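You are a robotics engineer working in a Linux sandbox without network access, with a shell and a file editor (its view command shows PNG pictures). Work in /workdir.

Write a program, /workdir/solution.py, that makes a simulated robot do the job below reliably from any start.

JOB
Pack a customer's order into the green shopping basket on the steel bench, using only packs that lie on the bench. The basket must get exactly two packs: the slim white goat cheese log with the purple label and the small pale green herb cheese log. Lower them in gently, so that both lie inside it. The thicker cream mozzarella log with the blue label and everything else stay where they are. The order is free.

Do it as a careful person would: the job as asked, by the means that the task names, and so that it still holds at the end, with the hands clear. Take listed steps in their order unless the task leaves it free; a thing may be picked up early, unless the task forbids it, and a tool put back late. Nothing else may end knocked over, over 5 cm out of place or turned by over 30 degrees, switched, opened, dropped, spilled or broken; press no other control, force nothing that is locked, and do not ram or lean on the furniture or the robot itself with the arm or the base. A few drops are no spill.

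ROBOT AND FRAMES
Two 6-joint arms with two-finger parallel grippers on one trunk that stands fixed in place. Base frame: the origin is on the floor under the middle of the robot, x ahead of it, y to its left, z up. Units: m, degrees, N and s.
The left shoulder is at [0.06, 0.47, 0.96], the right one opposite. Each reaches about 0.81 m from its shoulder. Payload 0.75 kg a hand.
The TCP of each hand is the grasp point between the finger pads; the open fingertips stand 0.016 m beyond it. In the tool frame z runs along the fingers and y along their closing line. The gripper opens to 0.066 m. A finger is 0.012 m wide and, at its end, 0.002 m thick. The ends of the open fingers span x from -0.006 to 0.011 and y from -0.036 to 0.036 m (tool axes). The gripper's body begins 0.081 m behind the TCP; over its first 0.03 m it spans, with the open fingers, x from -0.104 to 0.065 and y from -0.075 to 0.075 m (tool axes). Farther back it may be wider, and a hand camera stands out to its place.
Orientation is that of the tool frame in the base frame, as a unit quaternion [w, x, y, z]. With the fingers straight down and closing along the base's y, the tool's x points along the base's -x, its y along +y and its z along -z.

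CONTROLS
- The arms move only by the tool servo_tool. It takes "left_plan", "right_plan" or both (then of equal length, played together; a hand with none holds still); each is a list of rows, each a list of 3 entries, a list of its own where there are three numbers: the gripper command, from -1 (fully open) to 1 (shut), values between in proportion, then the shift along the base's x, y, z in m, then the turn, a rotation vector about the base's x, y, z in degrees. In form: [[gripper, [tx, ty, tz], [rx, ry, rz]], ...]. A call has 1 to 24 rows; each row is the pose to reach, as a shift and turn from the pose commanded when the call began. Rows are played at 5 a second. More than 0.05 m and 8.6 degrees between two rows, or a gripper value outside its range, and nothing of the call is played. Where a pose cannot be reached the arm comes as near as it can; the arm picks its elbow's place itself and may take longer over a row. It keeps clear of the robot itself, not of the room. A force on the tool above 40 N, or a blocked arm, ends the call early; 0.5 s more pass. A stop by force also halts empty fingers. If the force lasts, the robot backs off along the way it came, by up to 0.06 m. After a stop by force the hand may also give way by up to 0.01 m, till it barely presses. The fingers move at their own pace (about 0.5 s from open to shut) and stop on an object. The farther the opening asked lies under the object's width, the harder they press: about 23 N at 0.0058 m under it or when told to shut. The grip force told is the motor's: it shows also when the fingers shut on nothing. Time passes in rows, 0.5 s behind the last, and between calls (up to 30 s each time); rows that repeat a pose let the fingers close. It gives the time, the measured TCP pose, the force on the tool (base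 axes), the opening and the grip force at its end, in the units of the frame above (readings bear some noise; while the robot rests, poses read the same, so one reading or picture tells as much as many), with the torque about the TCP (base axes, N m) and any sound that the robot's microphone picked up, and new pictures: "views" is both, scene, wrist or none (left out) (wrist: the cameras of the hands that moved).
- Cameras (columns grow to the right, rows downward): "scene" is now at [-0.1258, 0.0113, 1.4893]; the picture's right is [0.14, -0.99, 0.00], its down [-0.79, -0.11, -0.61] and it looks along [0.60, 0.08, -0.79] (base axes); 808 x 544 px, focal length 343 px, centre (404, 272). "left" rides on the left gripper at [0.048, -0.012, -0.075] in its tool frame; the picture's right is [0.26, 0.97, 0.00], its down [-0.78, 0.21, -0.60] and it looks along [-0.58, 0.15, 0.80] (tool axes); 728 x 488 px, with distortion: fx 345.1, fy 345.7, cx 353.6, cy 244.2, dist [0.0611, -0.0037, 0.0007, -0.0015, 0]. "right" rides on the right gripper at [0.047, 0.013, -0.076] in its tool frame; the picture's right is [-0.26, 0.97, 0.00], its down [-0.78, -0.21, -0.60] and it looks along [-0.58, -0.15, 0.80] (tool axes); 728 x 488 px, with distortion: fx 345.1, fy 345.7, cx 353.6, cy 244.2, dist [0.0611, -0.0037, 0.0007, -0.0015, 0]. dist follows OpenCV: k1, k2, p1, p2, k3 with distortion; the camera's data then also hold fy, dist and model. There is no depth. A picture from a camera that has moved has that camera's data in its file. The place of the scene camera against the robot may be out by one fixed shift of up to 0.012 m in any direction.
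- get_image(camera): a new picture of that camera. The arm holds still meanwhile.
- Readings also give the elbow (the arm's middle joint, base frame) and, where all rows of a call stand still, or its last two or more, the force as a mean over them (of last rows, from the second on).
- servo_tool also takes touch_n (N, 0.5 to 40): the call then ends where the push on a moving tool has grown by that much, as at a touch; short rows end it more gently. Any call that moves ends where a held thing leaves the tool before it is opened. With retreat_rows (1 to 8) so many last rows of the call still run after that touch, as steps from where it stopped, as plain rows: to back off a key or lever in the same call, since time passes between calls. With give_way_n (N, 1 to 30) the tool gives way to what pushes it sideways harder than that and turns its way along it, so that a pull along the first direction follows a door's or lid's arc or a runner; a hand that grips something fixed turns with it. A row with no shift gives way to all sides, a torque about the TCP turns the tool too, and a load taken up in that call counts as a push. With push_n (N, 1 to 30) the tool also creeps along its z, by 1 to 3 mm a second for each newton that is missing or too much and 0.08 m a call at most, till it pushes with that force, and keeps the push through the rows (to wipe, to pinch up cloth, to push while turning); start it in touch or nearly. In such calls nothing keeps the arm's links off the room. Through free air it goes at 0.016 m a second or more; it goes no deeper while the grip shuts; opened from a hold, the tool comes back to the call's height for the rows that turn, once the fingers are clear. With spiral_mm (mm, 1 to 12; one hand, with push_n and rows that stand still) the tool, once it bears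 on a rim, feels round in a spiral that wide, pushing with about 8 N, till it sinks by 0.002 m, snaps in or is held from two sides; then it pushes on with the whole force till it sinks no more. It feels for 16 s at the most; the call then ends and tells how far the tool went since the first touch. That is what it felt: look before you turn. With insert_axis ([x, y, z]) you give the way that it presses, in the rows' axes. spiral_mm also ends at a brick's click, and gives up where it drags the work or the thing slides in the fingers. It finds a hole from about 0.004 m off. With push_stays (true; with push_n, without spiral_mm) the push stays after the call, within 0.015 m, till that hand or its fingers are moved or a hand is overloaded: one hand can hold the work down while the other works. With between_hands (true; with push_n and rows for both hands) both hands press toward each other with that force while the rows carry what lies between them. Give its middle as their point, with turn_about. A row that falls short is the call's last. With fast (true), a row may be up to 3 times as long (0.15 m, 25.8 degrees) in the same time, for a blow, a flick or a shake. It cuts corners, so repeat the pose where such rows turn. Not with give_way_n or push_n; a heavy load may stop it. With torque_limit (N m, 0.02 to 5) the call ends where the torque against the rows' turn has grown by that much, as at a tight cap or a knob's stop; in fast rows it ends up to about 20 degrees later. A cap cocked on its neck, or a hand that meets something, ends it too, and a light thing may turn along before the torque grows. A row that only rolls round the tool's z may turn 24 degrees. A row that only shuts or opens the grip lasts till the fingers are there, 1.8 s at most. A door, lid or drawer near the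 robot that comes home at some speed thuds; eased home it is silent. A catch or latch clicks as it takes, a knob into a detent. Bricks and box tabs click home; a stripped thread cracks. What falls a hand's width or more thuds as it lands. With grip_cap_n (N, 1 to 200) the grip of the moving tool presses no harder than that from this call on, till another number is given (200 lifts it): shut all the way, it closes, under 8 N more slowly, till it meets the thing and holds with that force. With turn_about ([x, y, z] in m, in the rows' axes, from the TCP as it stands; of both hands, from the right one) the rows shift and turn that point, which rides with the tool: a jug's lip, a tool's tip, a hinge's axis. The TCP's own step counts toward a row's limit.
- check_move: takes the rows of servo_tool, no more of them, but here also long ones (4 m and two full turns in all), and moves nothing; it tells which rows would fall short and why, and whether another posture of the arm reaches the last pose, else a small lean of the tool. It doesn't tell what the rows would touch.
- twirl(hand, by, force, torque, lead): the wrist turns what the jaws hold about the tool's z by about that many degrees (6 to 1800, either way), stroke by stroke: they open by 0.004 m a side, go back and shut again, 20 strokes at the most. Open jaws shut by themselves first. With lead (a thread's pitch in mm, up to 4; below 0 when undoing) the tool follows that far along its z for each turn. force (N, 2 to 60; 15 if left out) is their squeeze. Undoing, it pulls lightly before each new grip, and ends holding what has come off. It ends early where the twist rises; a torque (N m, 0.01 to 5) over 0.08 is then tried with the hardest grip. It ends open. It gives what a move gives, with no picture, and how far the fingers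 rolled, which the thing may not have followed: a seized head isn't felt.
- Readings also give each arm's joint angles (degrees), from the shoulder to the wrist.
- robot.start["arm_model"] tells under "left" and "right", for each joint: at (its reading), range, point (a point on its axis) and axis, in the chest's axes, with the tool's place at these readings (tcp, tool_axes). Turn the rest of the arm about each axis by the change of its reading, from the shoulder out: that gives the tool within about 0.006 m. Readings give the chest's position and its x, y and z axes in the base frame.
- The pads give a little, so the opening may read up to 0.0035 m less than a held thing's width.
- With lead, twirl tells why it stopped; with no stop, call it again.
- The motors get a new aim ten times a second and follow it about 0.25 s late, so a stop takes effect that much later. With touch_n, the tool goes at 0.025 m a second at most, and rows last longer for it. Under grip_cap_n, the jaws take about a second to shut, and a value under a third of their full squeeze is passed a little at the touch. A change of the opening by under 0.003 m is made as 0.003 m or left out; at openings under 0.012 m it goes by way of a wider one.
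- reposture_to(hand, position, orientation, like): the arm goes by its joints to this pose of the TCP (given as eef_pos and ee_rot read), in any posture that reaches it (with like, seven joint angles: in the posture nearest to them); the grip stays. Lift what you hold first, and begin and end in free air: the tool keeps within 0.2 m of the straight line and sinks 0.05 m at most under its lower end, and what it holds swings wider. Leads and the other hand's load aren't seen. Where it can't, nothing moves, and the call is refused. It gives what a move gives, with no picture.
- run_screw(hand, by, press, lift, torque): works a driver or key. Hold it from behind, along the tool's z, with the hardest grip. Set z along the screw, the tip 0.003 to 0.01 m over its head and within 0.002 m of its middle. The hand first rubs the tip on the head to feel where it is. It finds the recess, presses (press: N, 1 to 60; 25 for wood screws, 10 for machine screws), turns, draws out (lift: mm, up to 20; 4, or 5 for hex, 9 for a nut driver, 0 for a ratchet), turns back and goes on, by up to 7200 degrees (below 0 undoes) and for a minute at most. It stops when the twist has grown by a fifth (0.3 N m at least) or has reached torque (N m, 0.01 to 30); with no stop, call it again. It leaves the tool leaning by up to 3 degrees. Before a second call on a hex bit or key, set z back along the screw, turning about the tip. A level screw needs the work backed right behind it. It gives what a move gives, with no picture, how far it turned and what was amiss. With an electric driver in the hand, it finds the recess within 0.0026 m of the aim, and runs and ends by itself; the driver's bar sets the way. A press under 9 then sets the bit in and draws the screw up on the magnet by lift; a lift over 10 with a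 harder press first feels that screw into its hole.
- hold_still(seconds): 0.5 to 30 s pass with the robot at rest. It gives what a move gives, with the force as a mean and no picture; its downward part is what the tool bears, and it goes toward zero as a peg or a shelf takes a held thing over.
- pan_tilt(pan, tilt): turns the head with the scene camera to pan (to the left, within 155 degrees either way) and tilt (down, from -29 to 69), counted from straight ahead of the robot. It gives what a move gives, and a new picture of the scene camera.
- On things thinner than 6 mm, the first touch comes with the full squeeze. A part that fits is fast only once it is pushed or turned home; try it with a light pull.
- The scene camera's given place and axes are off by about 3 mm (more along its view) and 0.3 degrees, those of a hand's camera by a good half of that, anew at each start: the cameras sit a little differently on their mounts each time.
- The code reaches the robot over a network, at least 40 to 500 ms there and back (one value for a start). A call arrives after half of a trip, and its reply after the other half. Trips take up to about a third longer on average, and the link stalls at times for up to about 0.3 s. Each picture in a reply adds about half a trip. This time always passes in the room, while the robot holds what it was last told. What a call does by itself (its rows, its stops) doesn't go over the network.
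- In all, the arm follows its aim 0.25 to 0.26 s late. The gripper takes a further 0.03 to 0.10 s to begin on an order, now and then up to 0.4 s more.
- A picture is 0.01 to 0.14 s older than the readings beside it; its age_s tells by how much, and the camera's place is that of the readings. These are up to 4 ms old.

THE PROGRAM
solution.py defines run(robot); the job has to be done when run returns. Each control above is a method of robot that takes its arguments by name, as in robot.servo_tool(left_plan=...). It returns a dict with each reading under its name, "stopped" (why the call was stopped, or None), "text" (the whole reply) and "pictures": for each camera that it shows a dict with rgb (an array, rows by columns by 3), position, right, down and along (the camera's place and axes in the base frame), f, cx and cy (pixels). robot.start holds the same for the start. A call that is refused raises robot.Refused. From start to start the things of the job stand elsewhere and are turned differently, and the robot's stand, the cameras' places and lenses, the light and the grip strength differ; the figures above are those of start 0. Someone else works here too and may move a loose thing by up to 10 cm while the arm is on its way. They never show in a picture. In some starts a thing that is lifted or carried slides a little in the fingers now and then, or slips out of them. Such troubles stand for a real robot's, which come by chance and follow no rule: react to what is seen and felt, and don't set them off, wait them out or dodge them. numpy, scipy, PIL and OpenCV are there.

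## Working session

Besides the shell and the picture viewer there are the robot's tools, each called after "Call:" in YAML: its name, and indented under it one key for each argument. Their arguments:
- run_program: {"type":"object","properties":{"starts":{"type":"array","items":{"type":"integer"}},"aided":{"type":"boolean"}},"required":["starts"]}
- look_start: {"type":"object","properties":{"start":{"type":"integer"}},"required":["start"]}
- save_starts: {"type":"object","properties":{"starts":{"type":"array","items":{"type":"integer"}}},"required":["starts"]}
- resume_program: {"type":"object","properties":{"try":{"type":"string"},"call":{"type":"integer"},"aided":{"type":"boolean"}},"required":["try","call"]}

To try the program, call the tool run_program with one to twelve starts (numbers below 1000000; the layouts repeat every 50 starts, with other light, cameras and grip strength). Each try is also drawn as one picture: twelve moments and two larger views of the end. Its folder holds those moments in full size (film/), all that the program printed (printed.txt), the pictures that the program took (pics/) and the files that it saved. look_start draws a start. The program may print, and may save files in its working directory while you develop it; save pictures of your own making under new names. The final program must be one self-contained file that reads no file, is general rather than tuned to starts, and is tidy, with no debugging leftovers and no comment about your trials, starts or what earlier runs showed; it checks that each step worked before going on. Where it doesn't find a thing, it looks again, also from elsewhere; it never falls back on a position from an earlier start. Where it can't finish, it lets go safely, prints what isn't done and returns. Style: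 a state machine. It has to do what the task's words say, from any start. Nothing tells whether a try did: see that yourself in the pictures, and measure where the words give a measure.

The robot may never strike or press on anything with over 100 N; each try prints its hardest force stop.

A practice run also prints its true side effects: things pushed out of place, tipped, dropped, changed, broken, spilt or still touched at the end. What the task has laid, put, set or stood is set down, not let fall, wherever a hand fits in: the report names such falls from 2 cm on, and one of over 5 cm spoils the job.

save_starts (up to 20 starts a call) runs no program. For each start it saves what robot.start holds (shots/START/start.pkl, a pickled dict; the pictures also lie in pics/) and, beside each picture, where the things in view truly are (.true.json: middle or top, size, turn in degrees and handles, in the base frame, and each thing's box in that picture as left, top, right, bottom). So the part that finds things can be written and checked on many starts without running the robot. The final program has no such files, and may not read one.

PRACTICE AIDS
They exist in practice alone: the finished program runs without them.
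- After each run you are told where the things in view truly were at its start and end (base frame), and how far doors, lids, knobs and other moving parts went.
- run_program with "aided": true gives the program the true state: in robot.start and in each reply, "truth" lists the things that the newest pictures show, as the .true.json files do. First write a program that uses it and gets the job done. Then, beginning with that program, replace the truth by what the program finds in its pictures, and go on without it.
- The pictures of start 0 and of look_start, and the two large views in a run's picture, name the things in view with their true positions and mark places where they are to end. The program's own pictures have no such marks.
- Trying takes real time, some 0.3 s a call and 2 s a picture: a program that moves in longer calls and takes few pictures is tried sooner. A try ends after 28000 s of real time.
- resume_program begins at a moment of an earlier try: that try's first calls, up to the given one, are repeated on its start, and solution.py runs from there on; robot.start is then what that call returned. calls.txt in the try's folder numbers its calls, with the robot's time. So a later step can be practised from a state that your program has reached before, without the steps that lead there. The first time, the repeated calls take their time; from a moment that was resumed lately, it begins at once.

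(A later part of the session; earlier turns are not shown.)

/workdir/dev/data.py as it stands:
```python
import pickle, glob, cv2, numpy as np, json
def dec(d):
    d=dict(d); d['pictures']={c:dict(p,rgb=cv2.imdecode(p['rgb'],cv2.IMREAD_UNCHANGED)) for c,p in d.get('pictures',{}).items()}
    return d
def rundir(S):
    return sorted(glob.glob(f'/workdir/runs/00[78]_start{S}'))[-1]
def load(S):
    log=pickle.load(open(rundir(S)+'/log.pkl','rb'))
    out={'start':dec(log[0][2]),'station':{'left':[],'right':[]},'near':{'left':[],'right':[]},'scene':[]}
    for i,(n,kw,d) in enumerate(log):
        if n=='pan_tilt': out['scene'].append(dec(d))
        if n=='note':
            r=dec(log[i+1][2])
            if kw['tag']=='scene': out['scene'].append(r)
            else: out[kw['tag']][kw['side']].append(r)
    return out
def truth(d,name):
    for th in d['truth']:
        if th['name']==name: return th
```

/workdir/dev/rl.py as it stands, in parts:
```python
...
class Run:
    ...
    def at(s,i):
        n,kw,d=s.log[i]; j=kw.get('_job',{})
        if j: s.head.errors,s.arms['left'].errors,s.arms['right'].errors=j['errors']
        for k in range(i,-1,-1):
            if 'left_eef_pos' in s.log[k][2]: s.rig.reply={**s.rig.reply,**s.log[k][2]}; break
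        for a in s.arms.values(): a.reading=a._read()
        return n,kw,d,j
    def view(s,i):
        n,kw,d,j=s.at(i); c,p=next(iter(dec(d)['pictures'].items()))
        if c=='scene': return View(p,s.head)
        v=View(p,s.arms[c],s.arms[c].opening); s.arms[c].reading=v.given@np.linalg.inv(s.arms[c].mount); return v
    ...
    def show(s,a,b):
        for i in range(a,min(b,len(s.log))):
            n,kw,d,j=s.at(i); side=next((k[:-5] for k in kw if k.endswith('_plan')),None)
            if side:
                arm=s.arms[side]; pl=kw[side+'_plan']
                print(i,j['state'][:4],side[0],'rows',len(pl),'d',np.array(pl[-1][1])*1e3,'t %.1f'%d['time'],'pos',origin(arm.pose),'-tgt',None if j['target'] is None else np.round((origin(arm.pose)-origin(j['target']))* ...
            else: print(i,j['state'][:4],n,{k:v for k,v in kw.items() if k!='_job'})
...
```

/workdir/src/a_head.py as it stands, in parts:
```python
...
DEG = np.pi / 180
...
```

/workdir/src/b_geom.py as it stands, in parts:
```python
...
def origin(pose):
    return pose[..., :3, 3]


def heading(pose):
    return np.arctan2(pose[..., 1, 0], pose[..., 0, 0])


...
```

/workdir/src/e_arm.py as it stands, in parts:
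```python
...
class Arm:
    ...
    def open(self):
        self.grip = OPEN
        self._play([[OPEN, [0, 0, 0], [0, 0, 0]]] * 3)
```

```bash
cd /workdir && cat src/d_plan.py src/e_arm.py
```

```text
# ------------------------------------------------------------------------------------- planning

def search(cost, bounds, rounds):
    """The best parameters within bounds, for a cost that takes one row for each parameter."""
    return differential_evolution(cost, bounds, popsize=14, maxiter=rounds, tol=1e-4, seed=0, polish=False,
                                  vectorized=True, updating="deferred").x


def crowding(clearance, least):
    """The cost of a clearance: steep below the least that is wanted, and slight up to 2 cm more."""
    return 6 * np.maximum(least - clearance, 0) + 5 * np.maximum(least + 0.02 - clearance, 0) ** 2


def grasp_pose(log_pose, flip, pitch=0.0, roll=0.0, aside=0.0):
    """The tool's pose on a log, aside of its middle toward the hand's camera."""
    return (log_pose @ turn(z=np.pi * flip) @ shift(x=-aside) @ turn(x=roll) @ turn(y=np.pi + pitch)
            @ shift(z=-GRIP_DEPTH))


PLAIN_HOLD = np.linalg.inv(grasp_pose(np.eye(4), 0))


class Planner:
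    """Finds tool poses and paths for one arm and one log, either beside the basket or inside it."""

    def __init__(self, arm, kind, room, neighbours=()):
        self.arm, self.kind, self.room, self.neighbours = arm, kind, room, neighbours
        half = np.array([kind.length, kind.width, kind.height / 2]) / 2
        self.log_points = edge_points([(-half, half)], 0.05)

    def clearances(self, poses, held):
        """Those of hand, forearm and held log to the basket, that to other logs, and the joints' excess."""
        hand, forearm, excess = self.arm.body_points(poses)
        log = transform(poses @ held, self.log_points)
        to_logs = np.min([other.distance(np.concatenate([hand, log], -2)).min(-1) for other in self.neighbours]
                         + [np.ones_like(excess)], axis=0)
        return self.room(hand).min(-1), self.room(forearm).min(-1), self.room(log).min(-1), to_logs, excess

    def cost(self, poses, held):
        hand, forearm, log, to_logs, excess = self.clearances(poses, held)
        return (crowding(hand, 0.013) + crowding(forearm, 0.009) + crowding(log, 0.008)
                + 0.4 * crowding(to_logs, 0.004) + excess)

    def way_out(self, start, held):
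        """A bowed path from a low pose up to carrying height, or None if there is no room for one."""
        share = np.linspace(0, 1, 13)[:, None]

        def paths(p):
            straight, bow = p[:4].T[..., None, :], p[4:].T[..., None, :]
            x, y, lean_x, lean_y = np.moveaxis(share * straight + 4 * share * (1 - share) * bow, -1, 0)
            return displaced(start, vector(x, y, share[:, 0] * (CARRY_Z - start[2, 3])), vector(lean_x, lean_y, 0))

        def cost(p):
            effort = 0.2 * (p[[0, 1, 4, 5]] ** 2).sum(0) + 0.01 * (p[[2, 3, 6, 7]] ** 2).sum(0)
            return self.cost(paths(p)[:, 1:], held).sum(-1) / 3 + effort

        bounds = [(-0.12, 0.12)] * 2 + [(-0.7, 0.7)] * 2 + [(-0.03, 0.03)] * 2 + [(-0.2, 0.2)] * 2
        path = paths(search(cost, bounds, 30))
        hand, forearm, _, _, excess = self.clearances(path, held)
        return path if min(hand.min(), forearm.min()) > 0.003 and excess.max() < 0.05 else None

    def grasp(self, log_pose, aside):
        """The tool's pose in the log's frame that leaves the hand most room."""
        flip, pitch, roll = np.array(list(product((0, 1), np.arange(-40, 41, 5) * DEG, np.arange(-12, 13, 3) * DEG))).T
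        grasps = grasp_pose(np.eye(4), flip, pitch, roll, aside)
        poses, held = log_pose @ grasps, np.linalg.inv(grasps)
        twist = solve_joints(self.arm.shoulder, poses)[0][:, 5]
        cost = (self.cost(poses, held) + self.cost(poses @ shift(z=-HOVER), held)
                + 0.04 * pitch ** 2 + 0.4 * roll ** 2 + 0.0003 * twist ** 2)
        return grasps[np.argmin(cost)]


def plan_releases(basket, loads, packed):
    """How to lay logs into the basket in turn: the cost of it all, and the tool's pose for the first.

    A load is an arm, a kind of log, and that log's pose in the tool's frame.
    """
    def outcome(p):
        lying, total, tools = list(packed), 0, []
        for (arm, kind, held), (x, y, yaw, lean_x, lean_y, gap) in zip(loads, np.split(p, len(loads))):
            spot = origin(basket.pose @ shift(x, y, BASKET_FLOOR_Z + kind.height / 2))
            tool = hanging_pose(spot + vector(0, 0, gap), yaw, vector(lean_x, lean_y, 0)) @ frame(-origin(held))
            log = tool @ held
            landed = Log(kind, frame(spot, vector(0, 0, heading(log))))
            tips = transform(tool, vector(0, (-0.036, 0.036), FINGERTIP))[..., 2].min(-1)
            total = (total + Planner(arm, kind, basket.room_inside, lying).cost(tool, held)
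                     + sum(crowding(landed.gap_to(other), 0.006) for other in lying)
                     + gap + 30 * gap ** 2 + 0.03 * log[..., 2, 0] ** 2 + 0.08 * log[..., 2, 1] ** 2
                     + 6 * np.maximum(BASKET_FLOOR_Z + 0.002 - tips, 0)
                     + 0.02 * np.linalg.norm(origin(tool) - arm.shoulder, axis=-1))
            lying.append(landed)
            tools.append(tool)
        return total, tools[0]

    bounds = [(-0.14, 0.14), (-0.08, 0.08), (-np.pi, np.pi), (-0.5, 0.5), (-0.5, 0.5), (0, 0.07)] * len(loads)
    return outcome(search(lambda p: outcome(p)[0], bounds, 100 * len(loads)))


def plan_look(arm, target, room):
    """A tool pose at carrying height from which the hand's camera sees a spot well, between the fingers."""
    def poses(p):
        return hanging_pose(vector(*p[:3]), p[3], vector(p[4], p[5], 0))

    def cost(p):
        tool = poses(p)
        camera = tool @ arm.mount
        sight = target - origin(camera)
        distance = np.linalg.norm(sight, axis=-1)
        off_aim = 1 - (camera[:, :3, :3] @ BEST_SIGHT * sight).sum(-1) / distance
        blocked = crowding(room(target - np.linspace(0.1, 1, 20)[:, None] * sight[:, None]).min(-1), 0.04)
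        joints, excess = solve_joints(arm.shoulder, tool)
        return (3 * off_aim + 0.3 * distance + 0.2 * sight[:, 2] / distance + 0.2 * blocked + 2 * excess
                + 0.03 * (p[4] ** 2 + p[5] ** 2) + 0.002 * joints[:, 5] ** 2)

    bounds = [(0.2, 0.55), (target[1] - 0.25, target[1] + 0.25), (CARRY_Z, 1.25), (-np.pi, np.pi)] + [(-0.6, 0.6)] * 2
    return poses(search(cost, bounds, 50))


def plan_meeting(giver, taker, held):
    """The pose of a log, above the basket's rim, at which two hands can face each other on it."""
    def poses(p):
        x, y, z, yaw, tilt, roll = p
        return shift(x, y, z) @ turn(z=yaw) @ turn(x=-giver.sign * np.pi / 2 + tilt) @ turn(z=roll)

    def cost(p):
        log = poses(p)
        total = 0.01 * log[:, 2, 0] ** 2 + 0.05 * p[3] ** 2 + 0.05 * p[4] ** 2 + 0.1 * p[2]
        for arm, tool in (giver, log @ np.linalg.inv(held)), (taker, facing_grasp(log, held)):
            for standoff in 0, STANDOFF:
                pose = tool @ shift(z=-standoff)
                hand, forearm, excess = arm.body_points(pose)
                joints = solve_joints(arm.shoulder, pose)[0]
                off_middle = (2 * joints - JOINT_LOW - JOINT_HIGH) / (JOINT_HIGH - JOINT_LOW)
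                lowest = np.minimum(hand[..., 2].min(-1), forearm[..., 2].min(-1))
                total = total + excess + crowding(lowest - BASKET_TOP_Z, 0.04) + 0.02 * (off_middle ** 6).sum(-1)
        return total

    bounds = [(0.36, 0.5), (-0.06, 0.06), (1.14, 1.3), (-0.25, 0.25), (-0.25, 0.25), (-4, 4)]
    return poses(search(cost, bounds, 80))


def facing_grasp(log_pose, held):
    """The pose of a second hand on a log, from the far side and back to back with the fingers that hold it."""
    middle, axis = origin(held), held[:3, 0]
    between = middle - axis * (middle[0] + HANDS_APART / 2) / axis[0]
    return log_pose @ np.linalg.inv(held) @ frame(between, (0, np.pi, 0)) @ shift(HANDS_APART / 2, 0, -GRIP_DEPTH)


# ---------------------------------------------------------------------------------------- robot

class Setback(Exception):
    """A step didn't work."""


class Stopped(Setback):
    """A move ended early."""


class Rig:
    """The robot's controls, and the newest of its readings."""

    def __init__(self, robot):
        self.robot, self.reply = robot, dict(robot.start)

    def call(self, control, **arguments):
        reply = getattr(self.robot, control)(**arguments)
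        self.reply.update(reply)
        return reply


class Head:
    """The scene camera's carrier.  Its errors are a shift and a turn in the base's axes."""
    spread = np.r_[[0.007] * 3, [0.3 * DEG] * 3]

    def __init__(self, rig):
        self.rig, self.errors = rig, np.zeros(6)

    @staticmethod
    def camera_pose(view, errors):
        return displaced(view.given, errors[:3], errors[3:])

    @staticmethod
    def clear_pixels(view):
        return np.ones(view.rgb.shape[:2], bool)

    def look(self, **pan_and_tilt):
        reply = self.rig.call("pan_tilt", **pan_and_tilt) if pan_and_tilt else self.rig.call("get_image", camera="scene")
        return View(reply["pictures"]["scene"], self)


class Arm:
    """One arm.  Its poses are true ones: the readings with the joints' offsets taken out.

    Its errors are those six offsets, then the shift and the turn of its camera on the mount.
    """
    spread = np.r_[np.array([1.2, 1.2, 1.2, 4, 2, 2]) * DEG, [0.0015] * 3, [0.2 * DEG] * 3]

    def __init__(self, rig, side):
        self.rig, self.side, self.sign = rig, side, SIDES[side]
        self.shoulder = np.add(rig.reply["arm_model"][side]["point"][1], rig.reply["chest position"])
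        self.errors, self.lead = np.zeros(12), np.zeros(6)
        self.reading = self._read()
        self.mount = np.linalg.inv(self.reading) @ View(rig.reply["pictures"][side], self).given
        self.grip = OPEN

    def _read(self):
        w, x, y, z = self.rig.reply[self.side + "_ee_rot"]
        return frame(self.rig.reply[self.side + "_eef_pos"], Rotation.from_quat([x, y, z, w]).as_rotvec())

    def _joints(self, poses):
        return solve_joints(self.shoulder, poses)[0]

    def _tool(self, joints):
        return link_frames(self.shoulder, joints)[1]

    @property
    def pose(self):
        return self._tool(self._joints(self.reading) + self.errors[:6])

    @property
    def opening(self):
        return self.rig.reply[self.side + "_width"]

    @property
    def holds(self):
        return self.grip == SHUT and HELD_OPENING[0] < self.opening < HELD_OPENING[1]

    def camera_pose(self, view, errors):
        tool = self._tool(self._joints(view.given @ np.linalg.inv(self.mount)) + errors[:6])
        return tool @ self.mount @ frame(errors[6:9], errors[9:])

    def clear_pixels(self, view):
        clear = np.ones(view.rgb.shape[:2], np.uint8)
        for sign in -1, 1:
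            corners = view.project((FINGER_WEDGE + (0, view.opening / 2, 0)) * (1, sign, 1), self.mount)
            cv2.fillConvexPoly(clear, cv2.convexHull(corners.astype(np.int32)), 0)
        return clear > 0

    def body_points(self, poses):
        """Points on the hand and on the forearm at tool poses, and the joints' excess there."""
        joints, excess = solve_joints(self.shoulder, poses)
        forearm = link_frames(self.shoulder, joints)[0]
        return transform(poses, HAND_POINTS), transform(forearm, FOREARM_POINTS), excess

    def look(self):
        view = View(self.rig.call("get_image", camera=self.side)["pictures"][self.side], self, self.opening)
        self.reading = view.given @ np.linalg.inv(self.mount)
        return view

    def follow(self, path, speed=0.15, **options):
        """Move the tool from where it is through a path of poses, speeding up and slowing down gently."""
        commands = self._tool(self._leading(np.vstack([self._joints(self.reading), self._joints(path) - self.errors[:6]])))
        steps, turns = np.diff(origin(commands), axis=0), rotation_between(commands[:-1], commands[1:])
        rows_per_step = np.maximum(np.linalg.norm(steps, axis=1) / (speed / 5),
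                                   np.linalg.norm(turns, axis=1) / min(7.5 * DEG, speed)) + 1e-6
        run = np.r_[0, np.cumsum(rows_per_step)]
        count = int(np.ceil(run[-1])) + 2
        pace = np.minimum(np.minimum(np.arange(1, count + 1), np.arange(count, 0, -1)), 3)
        spots = np.interp(np.cumsum(pace) / pace.sum() * run[-1], run, np.arange(len(run)))
        index = np.minimum(spots.astype(int), len(steps) - 1)
        share = (spots - index)[:, None]
        start = commands[0]
        for rows in np.array_split(displaced(commands[index], share * steps[index], share * turns[index]), -(-count // 24)):
            shifts, turns = origin(rows) - origin(start), rotation_between(start, rows) / DEG
            self._play([[self.grip, a.tolist(), b.tolist()] for a, b in zip(shifts, turns)], **options)
            start = rows[-1]
        if self.distance_to(path[-1]) > 0.04:
            raise Stopped(f"the {self.side} arm fell short")

    def _leading(self, joints):
        """The joint commands for a path: against friction, each leads its joint the way it turns."""
        commands = [joints[0] + self.lead]
        for start, end in zip(joints, joints[1:]):
            for spot in np.linspace(start, end, 7)[1:]:
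                self.lead = np.clip(self.lead + (end - start), -FRICTION_LEAD, FRICTION_LEAD)
                commands.append(spot + self.lead)
        return np.array(commands)

    def _play(self, plan, **options):
        stopped = self.rig.call("servo_tool", **{self.side + "_plan": plan}, **options)["stopped"]
        self.reading = self._read()
        if stopped:
            self.lead = np.zeros(6)
            raise Stopped(f"the {self.side} arm {stopped}")

    def distance_to(self, pose):
        return np.linalg.norm(origin(self.pose) - origin(pose))

    def step_to(self, pose, speed=0.06, **options):
        """Go to a pose in a straight line."""
        self.follow(straight_path(self.pose, pose, 6)[1:], speed, **options)

    def swing_to(self, pose, speed=0.2):
        """Go to a pose by the joints, through free air, without sagging on the way."""
        joints = np.linspace(self._joints(self.pose), self._joints(pose), 17)
        path = self._tool(joints)
        lowest = transform(path, HAND_POINTS)[..., 2].min(-1)
        sag = np.maximum(np.linspace(lowest[0], lowest[-1], 17) - lowest, 0)
        joints[:, 1] -= sag / np.linalg.norm((origin(path) - self.shoulder)[:, :2], axis=1)
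        self.follow(self._tool(joints[1:]), speed)

    def ease_to(self, pose, direction, standoffs, limit_n=np.inf):
        """Come up to a pose in short steps, each of which takes up the error of the last."""
        for standoff in standoffs:
            self.step_to(displaced(pose, -standoff * np.asarray(direction)), 0.04)
            if self.rig.reply[self.side + "_wrist_force"][2] > limit_n:
                raise Stopped(f"the {self.side} hand came down on something")

    def park(self):
        self.swing_to(hanging_pose(np.multiply(PARK, (1, self.sign, 1)), 0))

    def look_around(self):
        """Views from the stations on this arm's side."""
        views = []
        for *position, yaw, lean_x, lean_y in STATIONS * (1, self.sign, 1, self.sign * DEG, self.sign * DEG, DEG):
            self.swing_to(hanging_pose(position, yaw, (lean_x, lean_y, 0)))
            views.append(self.look())
        self.park()
        return views

    def shut(self, grip_n):
        self.grip = SHUT
        self._play([[SHUT, [0, 0, 0], [0, 0, 0]]] * 7, grip_cap_n=grip_n)

    def open(self):
        self.grip = OPEN
        self._play([[OPEN, [0, 0, 0], [0, 0, 0]]] * 3)
```

```bash
cd /workdir && cat src/f_job.py dev/rec.py dev/rl.py dev/lib.py
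```

```text
# ------------------------------------------------------------------------------------------ job

class State(Enum):
    SURVEY = auto()
    CALIBRATE = auto()
    SEARCH = auto()
    CHOOSE = auto()
    APPROACH = auto()
    GRASP = auto()
    LIFT = auto()
    HAND_OVER = auto()
    LOWER = auto()
    RELEASE = auto()
    INSPECT = auto()
    RECOVER = auto()
    FINISH = auto()
    DONE = auto()


class Job:
    """The state machine: each state is the method of its name, and gives the next state."""

    def __init__(self, robot):
        self.rig = Rig(robot)
        self.head = Head(self.rig)
        self.arms = self.left, self.right = [Arm(self.rig, side) for side in SIDES]
        self.basket = None
        self.on_bench, self.packed, self.last_spots = {}, {}, {}    # by kind of log
        self.setbacks = dict.fromkeys(ORDER, 0)
        self.kind = ORDER[0]                # the log that is being packed
        self.placers = {}                   # the arm that is to lower each log
        self.arm = self.left                # the arm that is at work
        self.held = None                    # the log's pose in its tool's frame
        self.way = []                       # its path, from the lowest pose up to carrying height

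    def step(self, state):
        try:
            return getattr(self, state.name.lower())()
        except (Setback, self.rig.robot.Refused) as setback:
            print(f"{state.name.lower()}: {setback}")
            self.setbacks[self.kind] += 1
            return State.RECOVER

    @property
    def wanted(self):
        return [kind for kind in ORDER if kind not in self.packed and self.setbacks[kind] < MOST_SETBACKS]

    def arm_beside(self, spot):
        return self.left if spot[1] > origin(self.basket.pose)[1] else self.right

    def other(self, arm):
        return self.right if arm is self.left else self.left

    def rise(self):
        """Take the hand back up the way it came down."""
        above = [pose for pose in self.way if pose[2, 3] > self.arm.pose[2, 3] + 0.01]
        if above:
            self.arm.follow(np.array(above), 0.1)
        self.way = []

    def look_for_basket(self):
        for pan, tilt in HEAD_ANGLES:
            view = self.head.look(pan=pan, tilt=tilt)
            if basket := find_basket(view):
                return basket, view
        raise Setback("the basket isn't to be seen")

    def survey(self):
        for arm in self.arms:
            arm.park()
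        self.basket, self.overview = self.look_for_basket()
        return State.CALIBRATE

    def calibrate(self):
        views = [self.overview] + self.right.look_around() + self.left.look_around()
        self.basket, meeting = calibrate(views, self.basket)
        return State.SEARCH

    def search(self):
        spots = [self.last_spots[kind] for kind in self.wanted if kind in self.last_spots] + 2 * LOOKOUTS
        for spot in spots:
            if all(kind in self.on_bench for kind in self.wanted):
                break
            arm = self.arm_beside(spot)
            arm.swing_to(plan_look(arm, vector(*spot, BENCH_Z), self.basket.room_outside))
            view = arm.look()
            low, high = np.maximum(np.subtract(spot, 0.22), BENCH_LOW), np.minimum(np.add(spot, 0.22), BENCH_HIGH)
            for kind in KINDS:
                sighting = find_log(view, kind, BENCH_Z, low, high)
                if sighting and (sighting.labelled or self.setbacks.get(kind)) and kind not in self.packed:
                    self.on_bench[kind] = sighting.log
            arm.park()
        return State.CHOOSE

    def choose(self):
        kinds = [kind for kind in self.wanted if kind in self.on_bench]
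        if not kinds:
            return State.FINISH
        pickers = [self.arm_beside(origin(self.on_bench[kind].pose)) for kind in kinds]
        least, placers = np.inf, pickers
        for arms in [pickers] + [[arm] * len(kinds) for arm in self.arms if [arm] * len(kinds) != pickers]:
            handovers = HANDOVER_COST * sum(arm is not picker for arm, picker in zip(arms, pickers))
            if handovers + 0.01 * len(kinds) < least:
                loads = [(arm, kind, PLAIN_HOLD) for arm, kind in zip(arms, kinds)]
                cost = handovers + plan_releases(self.basket, loads, self.packed.values())[0]
                if cost < least:
                    least, placers = cost, arms
        self.kind, self.arm, self.placers = kinds[0], pickers[0], dict(zip(kinds, placers))
        return State.APPROACH

    def approach(self):
        log = self.on_bench.pop(self.kind)
        self.last_spots[self.kind] = spot = origin(log.pose)[:2]
        planner = Planner(self.arm, self.kind, self.basket.room_outside, list(self.on_bench.values()))
        grasp = planner.grasp(log.pose, 0 if self.placers[self.kind] is self.arm else HANDS_APART / 2)
        self.held = np.linalg.inv(grasp)
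        way = planner.way_out(log.pose @ grasp @ shift(z=-HOVER), self.held)
        if way is None:
            raise Setback("there is no room for the hand")
        self.arm.swing_to(way[-1])
        self.way = way
        self.arm.follow(way[:3:-1], 0.1)
        sighting = find_log(self.arm.look(), self.kind, BENCH_Z, spot - 0.06, spot + 0.06, log.pose)
        if not sighting or not sighting.log.lies_like(log):
            raise Setback("the log isn't where it was")
        self.arm.follow(way[3::-1], 0.1)
        self.log = sighting.log.turned_like(log)
        return State.GRASP

    def grasp(self):
        for standoffs in (0.045, 0.036), (0.027, 0.018, 0.009, 0):
            sighting = Sighting.near(self.log, self.arm.look())
            if sighting.rating < 0 or not sighting.log.lies_like(self.log):
                raise Setback("the log isn't under the hand")
            self.log = sighting.log
            self.target = self.log.pose @ np.linalg.inv(self.held)
            self.arm.ease_to(self.target, self.target[:3, 2], standoffs, CONTACT_N)
        self.arm.shut(self.kind.grip_n)
        if not self.arm.holds:
            raise Setback("the fingers missed the log")
        return State.LIFT

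    def check_hold(self):
        view = self.arm.look()
        if not self.arm.holds:
            raise Setback("the log is no longer in the hand")
        self.head.look()
        log = fitted(Log(self.kind, self.arm.pose @ self.held), [view], HELD_SPREAD, (0.012, 0.008, 0.006, 0.004))
        self.measured = np.linalg.inv(self.arm.pose) @ log.pose

    def lift(self):
        self.check_hold()
        self.arm.step_to(self.way[0], 0.05)
        self.check_hold()
        self.rise()
        self.check_hold()
        return State.LOWER if self.placers[self.kind] is self.arm else State.HAND_OVER

    def hand_over(self):
        giver, taker = self.arm, self.other(self.arm)
        meeting = plan_meeting(giver, taker, self.held)
        offered = meeting @ np.linalg.inv(self.held)
        taker.swing_to(facing_grasp(meeting, self.held) @ shift(z=-STANDOFF))
        giver.swing_to(offered @ shift(z=-STANDOFF))
        giver.step_to(offered)
        self.check_hold()
        log = Log(self.kind, giver.pose @ self.held)
        for standoff in STANDOFF, HOVER:
            taker.step_to(facing_grasp(log.pose, self.held) @ shift(z=-standoff))
            log = fitted(log, [taker.look()], MEETING_SPREAD, (0.016, 0.012, 0.008, 0.006, 0.004))
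        self.target = target = facing_grasp(log.pose, self.held)
        taker.ease_to(target, target[:3, 2], (0.04, 0.025, 0.01, 0))
        taker.look()
        taker.shut(self.kind.grip_n)
        if not taker.holds:
            taker.open()
            taker.step_to(target @ shift(z=-STANDOFF))
            raise Setback("the second hand missed the log")
        giver.open()
        self.arm, self.held = taker, np.linalg.inv(taker.pose) @ log.pose
        giver.step_to(giver.pose @ shift(z=-STANDOFF))
        giver.park()
        self.check_hold()
        return State.LOWER

    def lower(self):
        loads = [(self.arm, self.kind, self.held)]
        loads += [(arm, kind, PLAIN_HOLD) for kind, arm in self.placers.items() if kind != self.kind]
        _, self.target = plan_releases(self.basket, loads, self.packed.values())
        above = displaced(self.target, (0, 0, 0.03))
        way = Planner(self.arm, self.kind, self.basket.room_inside, list(self.packed.values())).way_out(above, self.held)
        if way is None:
            raise Setback("there is no room in the basket")
        self.arm.swing_to(way[-1])
        self.check_hold()
        self.way = way
        self.arm.follow(way[:0:-1], 0.1)
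        self.check_hold()
        self.arm.ease_to(self.target, (0, 0, -1), (0.03, 0.016, 0.006, 0))
        return State.RELEASE

    def release(self):
        self.check_hold()
        self.laid = Log(self.kind, self.arm.pose @ self.held)
        self.arm.open()
        self.rise()
        return State.INSPECT

    def inspect(self):
        spot = origin(self.laid.pose)
        self.arm.swing_to(plan_look(self.arm, spot, self.basket.room_inside))
        view = self.arm.look()
        expected = frame((*spot[:2], BASKET_FLOOR_Z + self.kind.height / 2), (0, 0, heading(self.laid.pose)))
        sighting = find_log(view, self.kind, BASKET_FLOOR_Z, spot[:2] - 0.06, spot[:2] + 0.06, expected)
        if not sighting: print("inspect: not seen")
        self.packed[self.kind] = sighting.log if sighting else Log(self.kind, expected)
        self.arm.park()
        return State.SEARCH

    def recover(self):
        if self.arm.holds:
            return State.FINISH
        self.arm.open()
        self.rise()
        for arm in self.arms:
            arm.park()
        return State.SEARCH

    def finish(self):
        self.head.look()
        for kind in ORDER:
            if kind not in self.packed:
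                print(f"Not done: the {kind.name} isn't in the basket.")
        return State.DONE


def run(robot):
    job, state = Job(robot), State.SURVEY
    while state is not State.DONE:
        state = job.step(state)


# ---- development recorder (not part of the solution)
import pickle as _pickle, time as _time, traceback as _tb
class Recorder:
    def __init__(self, robot):
        self._r = robot; self.start = robot.start; self.Refused = robot.Refused; self.log = [('start', {}, self._slim(robot.start))]; self.job = None
    def _slim(self, d):
        d = dict(d); d['pictures'] = {c: dict(p, rgb=cv2.imencode('.png', p['rgb'], [cv2.IMWRITE_PNG_COMPRESSION, 1])[1]) for c, p in d.get('pictures', {}).items()}
        return d
    def snap(self):
        j = self.job
        if j is None: return {}
        P = lambda d: {k.name: v.pose for k, v in d.items()}
        return dict(state=self.state.name, errors=[c.errors for c in (j.head, *j.arms)], basket=j.basket and j.basket.pose, kind=j.kind.name, arm=j.arm.side, held=j.held,
                    on_bench=P(j.on_bench), packed=P(j.packed), way=j.way, target=getattr(j, 'target', None), measured=getattr(j, 'measured', None),
                    openings={a.side: a.opening for a in j.arms})
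    def __getattr__(self, name):
        def f(**kw):
            s = self.snap(); d = getattr(self._r, name)(**kw); self.log.append((name, dict(kw, _job=s), self._slim(d)))
            if d.get('stopped') and 'touch_n' in kw: print('   [%d] touch: %s' % (len(self.log) - 1, d['stopped'][:60]))
            return d
        return f
    def save(self): _pickle.dump(self.log, open('log.pkl', 'wb'))
def run(robot):
    rec = Recorder(robot); job = rec.job = Job(rec); state = State.SURVEY; trail = []
    try:
        while state is not State.DONE:
            rec.state = state; trail.append('%s%d' % (state.name[:4].lower(), len(rec.log)))
            state = job.step(state)
    except Exception: print(_tb.format_exc()[-900:])
    finally:
        print(' '.join(trail), 't=%.0f' % job.rig.reply['time']); rec.save()
# read a run's log
exec(open('/workdir/dev/lib.py').read())
KN={k.name:k for k in KINDS}; TN={k:k.name.split()[0]+' log pack' for k in KINDS}
class Run:
    def __init__(s,name):
        s.dir=sorted(glob.glob(f'/workdir/runs/{name}'))[-1]; s.log=pickle.load(open(s.dir+'/log.pkl','rb'))
        s.rig=FakeRig(dec(s.log[0][2])); s.head=Head(s.rig); s.arms={x:Arm(s.rig,x) for x in SIDES}
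    def at(s,i):
        n,kw,d=s.log[i]; j=kw.get('_job',{})
        if j: s.head.errors,s.arms['left'].errors,s.arms['right'].errors=j['errors']
        for k in range(i,-1,-1):
            if 'left_eef_pos' in s.log[k][2]: s.rig.reply={**s.rig.reply,**s.log[k][2]}; break
        for a in s.arms.values(): a.reading=a._read()
        return n,kw,d,j
    def view(s,i):
        n,kw,d,j=s.at(i); c,p=next(iter(dec(d)['pictures'].items()))
        if c=='scene': return View(p,s.head)
        v=View(p,s.arms[c],s.arms[c].opening); s.arms[c].reading=v.given@np.linalg.inv(s.arms[c].mount); return v
    def truth(s,i,name):
        for k in range(i,-1,-1):
            for t in s.log[k][2].get('truth') or []:
                if t['name']==name: return dict(t,age=i-k)
    def show(s,a,b):
        for i in range(a,min(b,len(s.log))):
            n,kw,d,j=s.at(i); side=next((k[:-5] for k in kw if k.endswith('_plan')),None)
            if side:
                arm=s.arms[side]; pl=kw[side+'_plan']
                print(i,j['state'][:4],side[0],'rows',len(pl),'d',np.array(pl[-1][1])*1e3,'t %.1f'%d['time'],'pos',origin(arm.pose),'-tgt',None if j['target'] is None else np.round((origin(arm.pose)-origin(j['target']))*1e3,1),'F',d[side+'_wrist_force'],'w',d[side+'_width'],'g',d[side+'_gripper_force'],(d['stopped'] or '')[:150])
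            else: print(i,j['state'][:4],n,{k:v for k,v in kw.items() if k!='_job'})
def inhand(r,a=0,b=999):
    for i in range(a,min(b,len(r.log))):
        n,kw,d,j=r.at(i)
        if n=='get_image' and j['state'] in('LIFT','LOWER','RELEASE','HAND_OVER') and kw['camera']==j['arm']:
            r.view(i); arm=r.arms[j['arm']]; k=KN[j['kind']]; t=r.truth(i,TN[k]); L=arm.pose@j['held']
            print(i,j['state'][:4],j['arm'][0],'held',np.round(origin(j['held'])*1e3),'true-est (tool)',np.round(arm.pose[:3,:3].T@(np.array(t['centre'])-origin(L))*1e3,1),'tilt true %d est %.0f'%(t['tilt'],np.degrees(np.arccos(L[2,2]))),'z %.3f'%t['centre'][2],'age',t['age'],'w',arm.opening,'g',r.rig.reply[arm.side+'_gripper_force'])
# loads the solution's parts into this namespace, for offline work
import sys, glob, os; sys.path.insert(0,'/workdir/dev')
from data import *; from vz import tile
for _f in sorted(glob.glob('/workdir/src/*.py')): exec(compile(open(_f).read(),_f,'exec'))
class FakeRig:
    def __init__(s,reply): s.reply=reply
def draw(im,view,P,col,closed=True,s=1,pose=None):
    px=view.project(np.asarray(P,float),pose)
    if closed: px=np.vstack([px,px[:1]])
    for a,b in zip(px[:-1],px[1:]):
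        if max(np.abs(a).max(),np.abs(b).max())<3000: cv2.line(im,tuple(np.round(((a+.5)*s-.5)*16).astype(int)),tuple(np.round(((b+.5)*s-.5)*16).astype(int)),col,1,cv2.LINE_AA,4)
def true_pose(t,z=None): return frame([*t['centre'][:2],t['centre'][2] if z is None else z],[0,0,t['yaw']*DEG])
np.set_printoptions(precision=3,suppress=True,linewidth=170)
```

```bash
cd /workdir && ls runs | tail -14 && cat runs/013_start5/printed.txt && cat runs/013_start8/printed.txt && cat runs/013_start0/printed.txt && ls runs/013_start5 runs/013_start5/film | head -40
```

```text
011_start11
011_start9
012_start11
012_start9
013_start0
013_start10
013_start11
013_start2
013_start3
013_start5
013_start6
013_start7
013_start8
013_start9
grasp: the log isn't under the hand
grasp: the right hand came down on something
grasp: the right hand came down on something
grasp: the right hand came down on something
grasp: the right hand came down on something
grasp: the right hand came down on something
grasp: the right hand came down on something
grasp: the right hand came down on something
inspect: not seen
Not done: the herb cheese log isn't in the basket.
surv1 cali4 sear38 choo44 appr44 gras48 reco49 sear53 choo56 appr56 gras60 reco65 sear69 choo72 appr72 gras76 reco79 sear83 choo86 appr86 gras90 reco95 sear99 choo102 appr102 gras106 reco111 sear115 choo118 appr118 gras122 reco128 sear132 choo135 appr135 gras139 reco144 sear148 choo151 appr151 gras155 reco160 sear164 choo164 appr164 gras168 lift177 lowe185 rele195 insp199 sear202 choo202 fini202 t=418
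lower: the right arm stopped in row 4 (right hand): the held thing left the tool; the commanded pose is now the measured one
lift: the left arm stopped in row 10 (left hand): the held thing left the tool; the commanded pose is now the measured one
Not done: the herb cheese log isn't in the basket.
Not done: the goat cheese log isn't in the basket.
surv1 cali4 sear38 choo44 appr44 gras48 lift57 lowe65 reco72 sear76 choo139 appr139 gras143 lift152 reco155 fini155 t=312
release: the right arm fell short
approach: there is no room for the hand
approach: there is no room for the hand
approach: there is no room for the hand
approach: there is no room for the hand
approach: there is no room for the hand
approach: there is no room for the hand
approach: there is no room for the hand
Not done: the goat cheese log isn't in the basket.
surv1 cali4 sear38 choo44 appr44 gras48 lift57 lowe65 rele75 insp79 sear82 choo82 appr82 gras86 lift95 hand103 lowe123 rele134 reco138 sear142 choo154 appr154 reco154 sear157 choo160 appr160 reco160 sear163 choo166 appr166 reco166 sear169 choo172 appr172 reco172 sear175 choo178 appr178 reco178 sear181 choo184 appr184 reco184 sear187 choo190 appr190 reco190 sear193 choo193 fini193 t=354
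runs/013_start5:
calls.txt
film
film.png
log.pkl
pics
printed.txt
solution.py

runs/013_start5/film:
00_0s.png
01_24s.png
02_43s.png
03_79s.png
04_114s.png
05_155s.png
06_185s.png
07_240s.png
08_320s.png
09_383s.png
10_395s.png
11_418s.png
```

```bash
cd /workdir && cat dev/data.py dev/vz.py && cat /tmp/t10.py
```

```text
import pickle, glob, cv2, numpy as np, json
def dec(d):
    d=dict(d); d['pictures']={c:dict(p,rgb=cv2.imdecode(p['rgb'],cv2.IMREAD_UNCHANGED)) for c,p in d.get('pictures',{}).items()}
    return d
def rundir(S):
    return sorted(glob.glob(f'/workdir/runs/00[78]_start{S}'))[-1]
def load(S):
    log=pickle.load(open(rundir(S)+'/log.pkl','rb'))
    out={'start':dec(log[0][2]),'station':{'left':[],'right':[]},'near':{'left':[],'right':[]},'scene':[]}
    for i,(n,kw,d) in enumerate(log):
        if n=='pan_tilt': out['scene'].append(dec(d))
        if n=='note':
            r=dec(log[i+1][2])
            if kw['tag']=='scene': out['scene'].append(r)
            else: out[kw['tag']][kw['side']].append(r)
    return out
def truth(d,name):
    for th in d['truth']:
        if th['name']==name: return th
import numpy as np, cv2, pickle, json
from scipy.spatial.transform import Rotation as Rot
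def proj(cam,P):
    P=np.atleast_2d(P)-np.array(cam['position'])
    x=P@np.array(cam['right']);y=P@np.array(cam['down']);z=P@np.array(cam['along'])
    x=x/z;y=y/z
    if 'dist' in cam:
        k1,k2,p1,p2,k3=cam['dist'];r=x*x+y*y;g=1+r*(k1+r*(k2+r*k3))
        x,y=x*g+2*p1*x*y+p2*(r+2*x*x),y*g+p1*(r+2*y*y)+2*p2*x*y
    return np.stack([cam['f']*x+cam['cx'],cam.get('fy',cam['f'])*y+cam['cy']],1)
def poly(im,cam,P,col,closed=True,s=1):
    P=np.array(P,float); 
    if closed: P=np.vstack([P,P[:1]])
    Q=np.vstack([np.linspace(a,b,8) for a,b in zip(P[:-1],P[1:])])
    cv2.polylines(im,[np.round(((proj(cam,Q)+.5)*s-.5)*16).astype(np.int32)],False,col,1,cv2.LINE_AA,4)
def rect(c,yaw,l,w,z):
    a=np.radians(yaw);u=np.array([np.cos(a),np.sin(a),0]);v=np.array([-np.sin(a),np.cos(a),0]);c=np.array([c[0],c[1],z])
    return [c+u*l/2*i+v*w/2*j for i,j in((1,1),(1,-1),(-1,-1),(-1,1))]
def tile(ims,n,path,scale=1):
    ims=[cv2.resize(i,None,fx=scale,fy=scale,interpolation=cv2.INTER_AREA) if scale!=1 else i for i in ims]
    h=max(i.shape[0] for i in ims);w=max(i.shape[1] for i in ims)
    M=np.zeros((h*((len(ims)+n-1)//n),w*n,3),np.uint8)
    for k,i in enumerate(ims):
        if i.ndim==2: i=np.dstack([i]*3)
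        M[k//n*h:k//n*h+i.shape[0],k%n*w:k%n*w+i.shape[1]]=i
    cv2.imwrite(path,M[...,::-1])
def q2R(q): return Rot.from_quat([q[1],q[2],q[3],q[0]]).as_matrix()
exec(open('/workdir/dev/rl.py').read())
for name in sys.argv[1:]:
    r=Run(name); line=''; base=None
    for i in range(1,len(r.log)):
        n,kw,d,j=r.at(i)
        if n=='servo_tool' and d['stopped']: line+=' [%d STOP %s w%.3f t%.1f]'%(i,d['stopped'][11:17],r.arms[j['arm']].opening,d['time']-t0)
        if n=='get_image' and j['state'] in('LIFT','LOWER','RELEASE','HAND_OVER') and kw['camera']==j['arm']:
            r.view(i); arm=r.arms[j['arm']]; k=KN[j['kind']]; t=r.truth(i,TN[k]); L=arm.pose@j['held']; e=arm.pose[:3,:3].T@(np.array(t['centre'])-origin(L))*1e3
            if r.log[i-1][1]['_job']['state']=='GRASP': line+='\n %s %s %s g%.1f'%(name[4:],k.name[0],j['arm'][0],r.rig.reply[arm.side+'_gripper_force']); t0=r.rig.reply['time']
            line+=' |%s%d x%.0f z%.0f a%d'%(j['state'][:2].lower(),i,e[0],e[2],t['tilt']-np.degrees(np.arccos(L[2,2])))
    print(line)
```

```bash
cd /workdir && cat > /tmp/t20.py <<'E'
exec(open('/workdir/dev/rl.py').read())
r=Run('013_start5'); r.show(56,66); r.show(72,80); r.show(86,96)
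n,kw,d,j=r.at(64); print(j['target'], origin(j['basket']), heading(j['basket'])/DEG)
for t in d['truth'] if 'truth' in d and d['truth'] else r.log[60][2]['truth']: print(t['name'],t.get('centre'),t.get('size'),t.get('yaw'))
ims=[r.view(i).rgb for i in (55,60,63,76) if r.log[i][0]=='get_image']
print([ (i,r.log[i][0]) for i in range(52,80)])
E
python3 /tmp/t20.py
```

```text
56 APPR r rows 13 d [181.184 338.283 -29.801] t 106.5 pos [ 0.403 -0.208  1.126] -tgt None F [-18.9, -10.7, -14.1] w 0.066 g 0.0 
57 APPR r rows 12 d [  20.52   -14.611 -172.137] t 109.5 pos [ 0.422 -0.224  0.957] -tgt None F [2.4, 0.3, 5.5] w 0.066 g 0.1 
58 APPR get_image {'camera': 'right'}
59 APPR r rows 7 d [  6.409  35.007 -81.92 ] t 111.9 pos [ 0.424 -0.191  0.872] -tgt None F [-15.1, -8.2, 2.3] w 0.066 g 0.1 
60 GRAS get_image {'camera': 'right'}
61 GRAS r rows 4 d [-2.59   7.597 -8.556] t 113.5 pos [ 0.421 -0.184  0.863] -tgt [21.  -9.7 38.1] F [-14.8, -8.6, 2.2] w 0.066 g 0.0 
62 GRAS r rows 4 d [ -8.833   0.351 -10.595] t 114.9 pos [ 0.42  -0.183  0.859] -tgt [19.5 -8.1 34.3] F [10.7, 3.0, 10.8] w 0.066 g 0.0 
63 GRAS get_image {'camera': 'right'}
64 GRAS r rows 4 d [ -6.437   2.75  -10.868] t 116.5 pos [ 0.42  -0.182  0.857] -tgt [19.8 -7.9 32.9] F [13.9, 0.9, 18.4] w 0.066 g 0.1 
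65 RECO r rows 3 d [0. 0. 0.] t 117.7 pos [ 0.42  -0.182  0.857] -tgt [19.8 -7.9 32.8] F [12.5, 0.4, 18.7] w 0.066 g 0.0 
72 APPR r rows 13 d [187.914 335.211 -30.453] t 146.4 pos [ 0.408 -0.211  1.128] -tgt [  7.6 -36.9 303.2] F [-20.1, -9.9, -12.0] w 0.066 g 0.0 
73 APPR r rows 12 d [  18.788   -9.334 -175.948] t 149.4 pos [ 0.423 -0.222  0.953] -tgt [ 22.7 -47.1 128. ] F [-2.9, -1.3, 3.7] w 0.066 g 0.1 
74 APPR get_image {'camera': 'right'}
75 APPR r rows 7 d [  7.812  36.561 -79.905] t 152.0 pos [ 0.429 -0.188  0.872] -tgt [ 28.2 -13.1  47.3] F [-17.1, -9.4, 2.4] w 0.066 g 0.1 
76 GRAS get_image {'camera': 'right'}
77 GRAS r rows 4 d [-5.063 -1.604 -3.689] t 153.7 pos [ 0.429 -0.186  0.87 ] -tgt [ 28.1 -10.5  45.3] F [21.7, 9.8, 7.7] w 0.066 g 0.1 
78 GRAS r rows 6 d [-12.321   2.346 -26.021] t 155.5 pos [ 0.429 -0.184  0.867] -tgt [28.9 -9.2 42.4] F [27.8, 9.0, 25.5] w 0.066 g 0.1 
79 RECO r rows 3 d [0. 0. 0.] t 156.6 pos [ 0.429 -0.184  0.867] -tgt [28.9 -9.1 42.4] F [26.4, 8.8, 25.5] w 0.066 g 0.1 
86 APPR r rows 13 d [184.377 342.299 -29.939] t 185.0 pos [ 0.404 -0.203  1.125] -tgt [  3.4 -27.4 300.9] F [-20.5, -9.7, -12.9] w 0.066 g 0.0 
87 APPR r rows 13 d [  23.982  -15.763 -171.588] t 188.1 pos [ 0.424 -0.221  0.959] -tgt [ 23.9 -45.4 134.3] F [2.9, 0.4, 5.6] w 0.066 g 0.1 
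88 APPR get_image {'camera': 'right'}
89 APPR r rows 7 d [  3.939  33.473 -83.427] t 190.6 pos [ 0.427 -0.188  0.872] -tgt [ 26.8 -12.5  47.9] F [-11.0, -6.3, 2.8] w 0.066 g 0.1 
90 GRAS get_image {'camera': 'right'}
91 GRAS r rows 4 d [-10.488   0.443  -9.292] t 192.3 pos [ 0.42  -0.188  0.861] -tgt [ 20.4 -13.1  36.2] F [17.9, 6.8, 7.2] w 0.066 g 0.0 
92 GRAS r rows 4 d [-4.329  4.115 -7.66 ] t 193.6 pos [ 0.421 -0.187  0.859] -tgt [ 21.1 -11.4  35.1] F [15.7, 4.8, 10.7] w 0.066 g 0.0 
93 GRAS get_image {'camera': 'right'}
94 GRAS r rows 4 d [ -8.615   4.818 -11.448] t 195.3 pos [ 0.421 -0.185  0.857] -tgt [20.3 -9.6 32.9] F [16.9, -0.1, 16.8] w 0.066 g 0.0 
95 RECO r rows 3 d [0. 0. 0.] t 196.4 pos [ 0.421 -0.184  0.857] -tgt [20.3 -9.4 32.8] F [16.5, 0.2, 17.1] w 0.066 g 0.0 
[[-0.856  0.22  -0.468  0.4  ]
 [ 0.141  0.97   0.199 -0.175]
 [ 0.497  0.105 -0.861  0.824]
 [ 0.     0.     0.     1.   ]] [0.452 0.021 0.   ] 2.172586630901134
goat log pack [0.415, 0.471, 0.821] [0.15, 0.05, 0.042] 10.0
shopping basket [0.451, 0.021, 0.915] [0.43, 0.3, 0.23] 2.0
herb log pack [0.399, -0.173, 0.821] [0.13, 0.05, 0.042] -13.0
expired brined feta tub [0.575, -0.25, 0.843] [0.106, 0.098, 0.087] -90.0
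tub lid [0.575, -0.25, 0.885] [0.112, 0.104, 0.01] -90.0
tub lid [0.57, -0.38, 0.851] [0.096, 0.096, 0.01] -90.0
herb feta tub [0.57, -0.38, 0.826] [0.09, 0.09, 0.053] -90.0
mozzarella log pack [0.39, -0.44, 0.825] [0.15, 0.064, 0.05] 0.0
shopping basket left handle [0.289, 0.016, 1.034] None None
shopping basket right handle [0.613, 0.028, 1.034] None None
tub lid [0.58, -0.51, 0.86] [0.114, 0.114, 0.01] -80.0
grated parmesan tub [0.58, -0.51, 0.831] [0.108, 0.108, 0.062] -80.0
cream brie wedge [0.704, -0.481, 0.817] [0.14, 0.11, 0.034] 85.0
[(52, 'servo_tool'), (53, 'servo_tool'), (54, 'get_image'), (55, 'servo_tool'), (56, 'servo_tool'), (57, 'servo_tool'), (58, 'get_image'), (59, 'servo_tool'), (60, 'get_image'), (61, 'servo_tool'), (62, 'servo_tool'), (63, 'get_image'), (64, 'servo_tool'), (65, 'servo_tool'), (66, 'servo_tool'), (67, 'servo_tool'), (68, 'servo_tool'), (69, 'servo_tool'), (70, 'get_image'), (71, 'servo_tool'), (72, 'servo_tool'), (73, 'servo_tool'), (74, 'get_image'), (75, 'servo_tool'), (76, 'get_image'), (77, 'servo_tool'), (78, 'servo_tool'), (79, 'servo_tool')]
```

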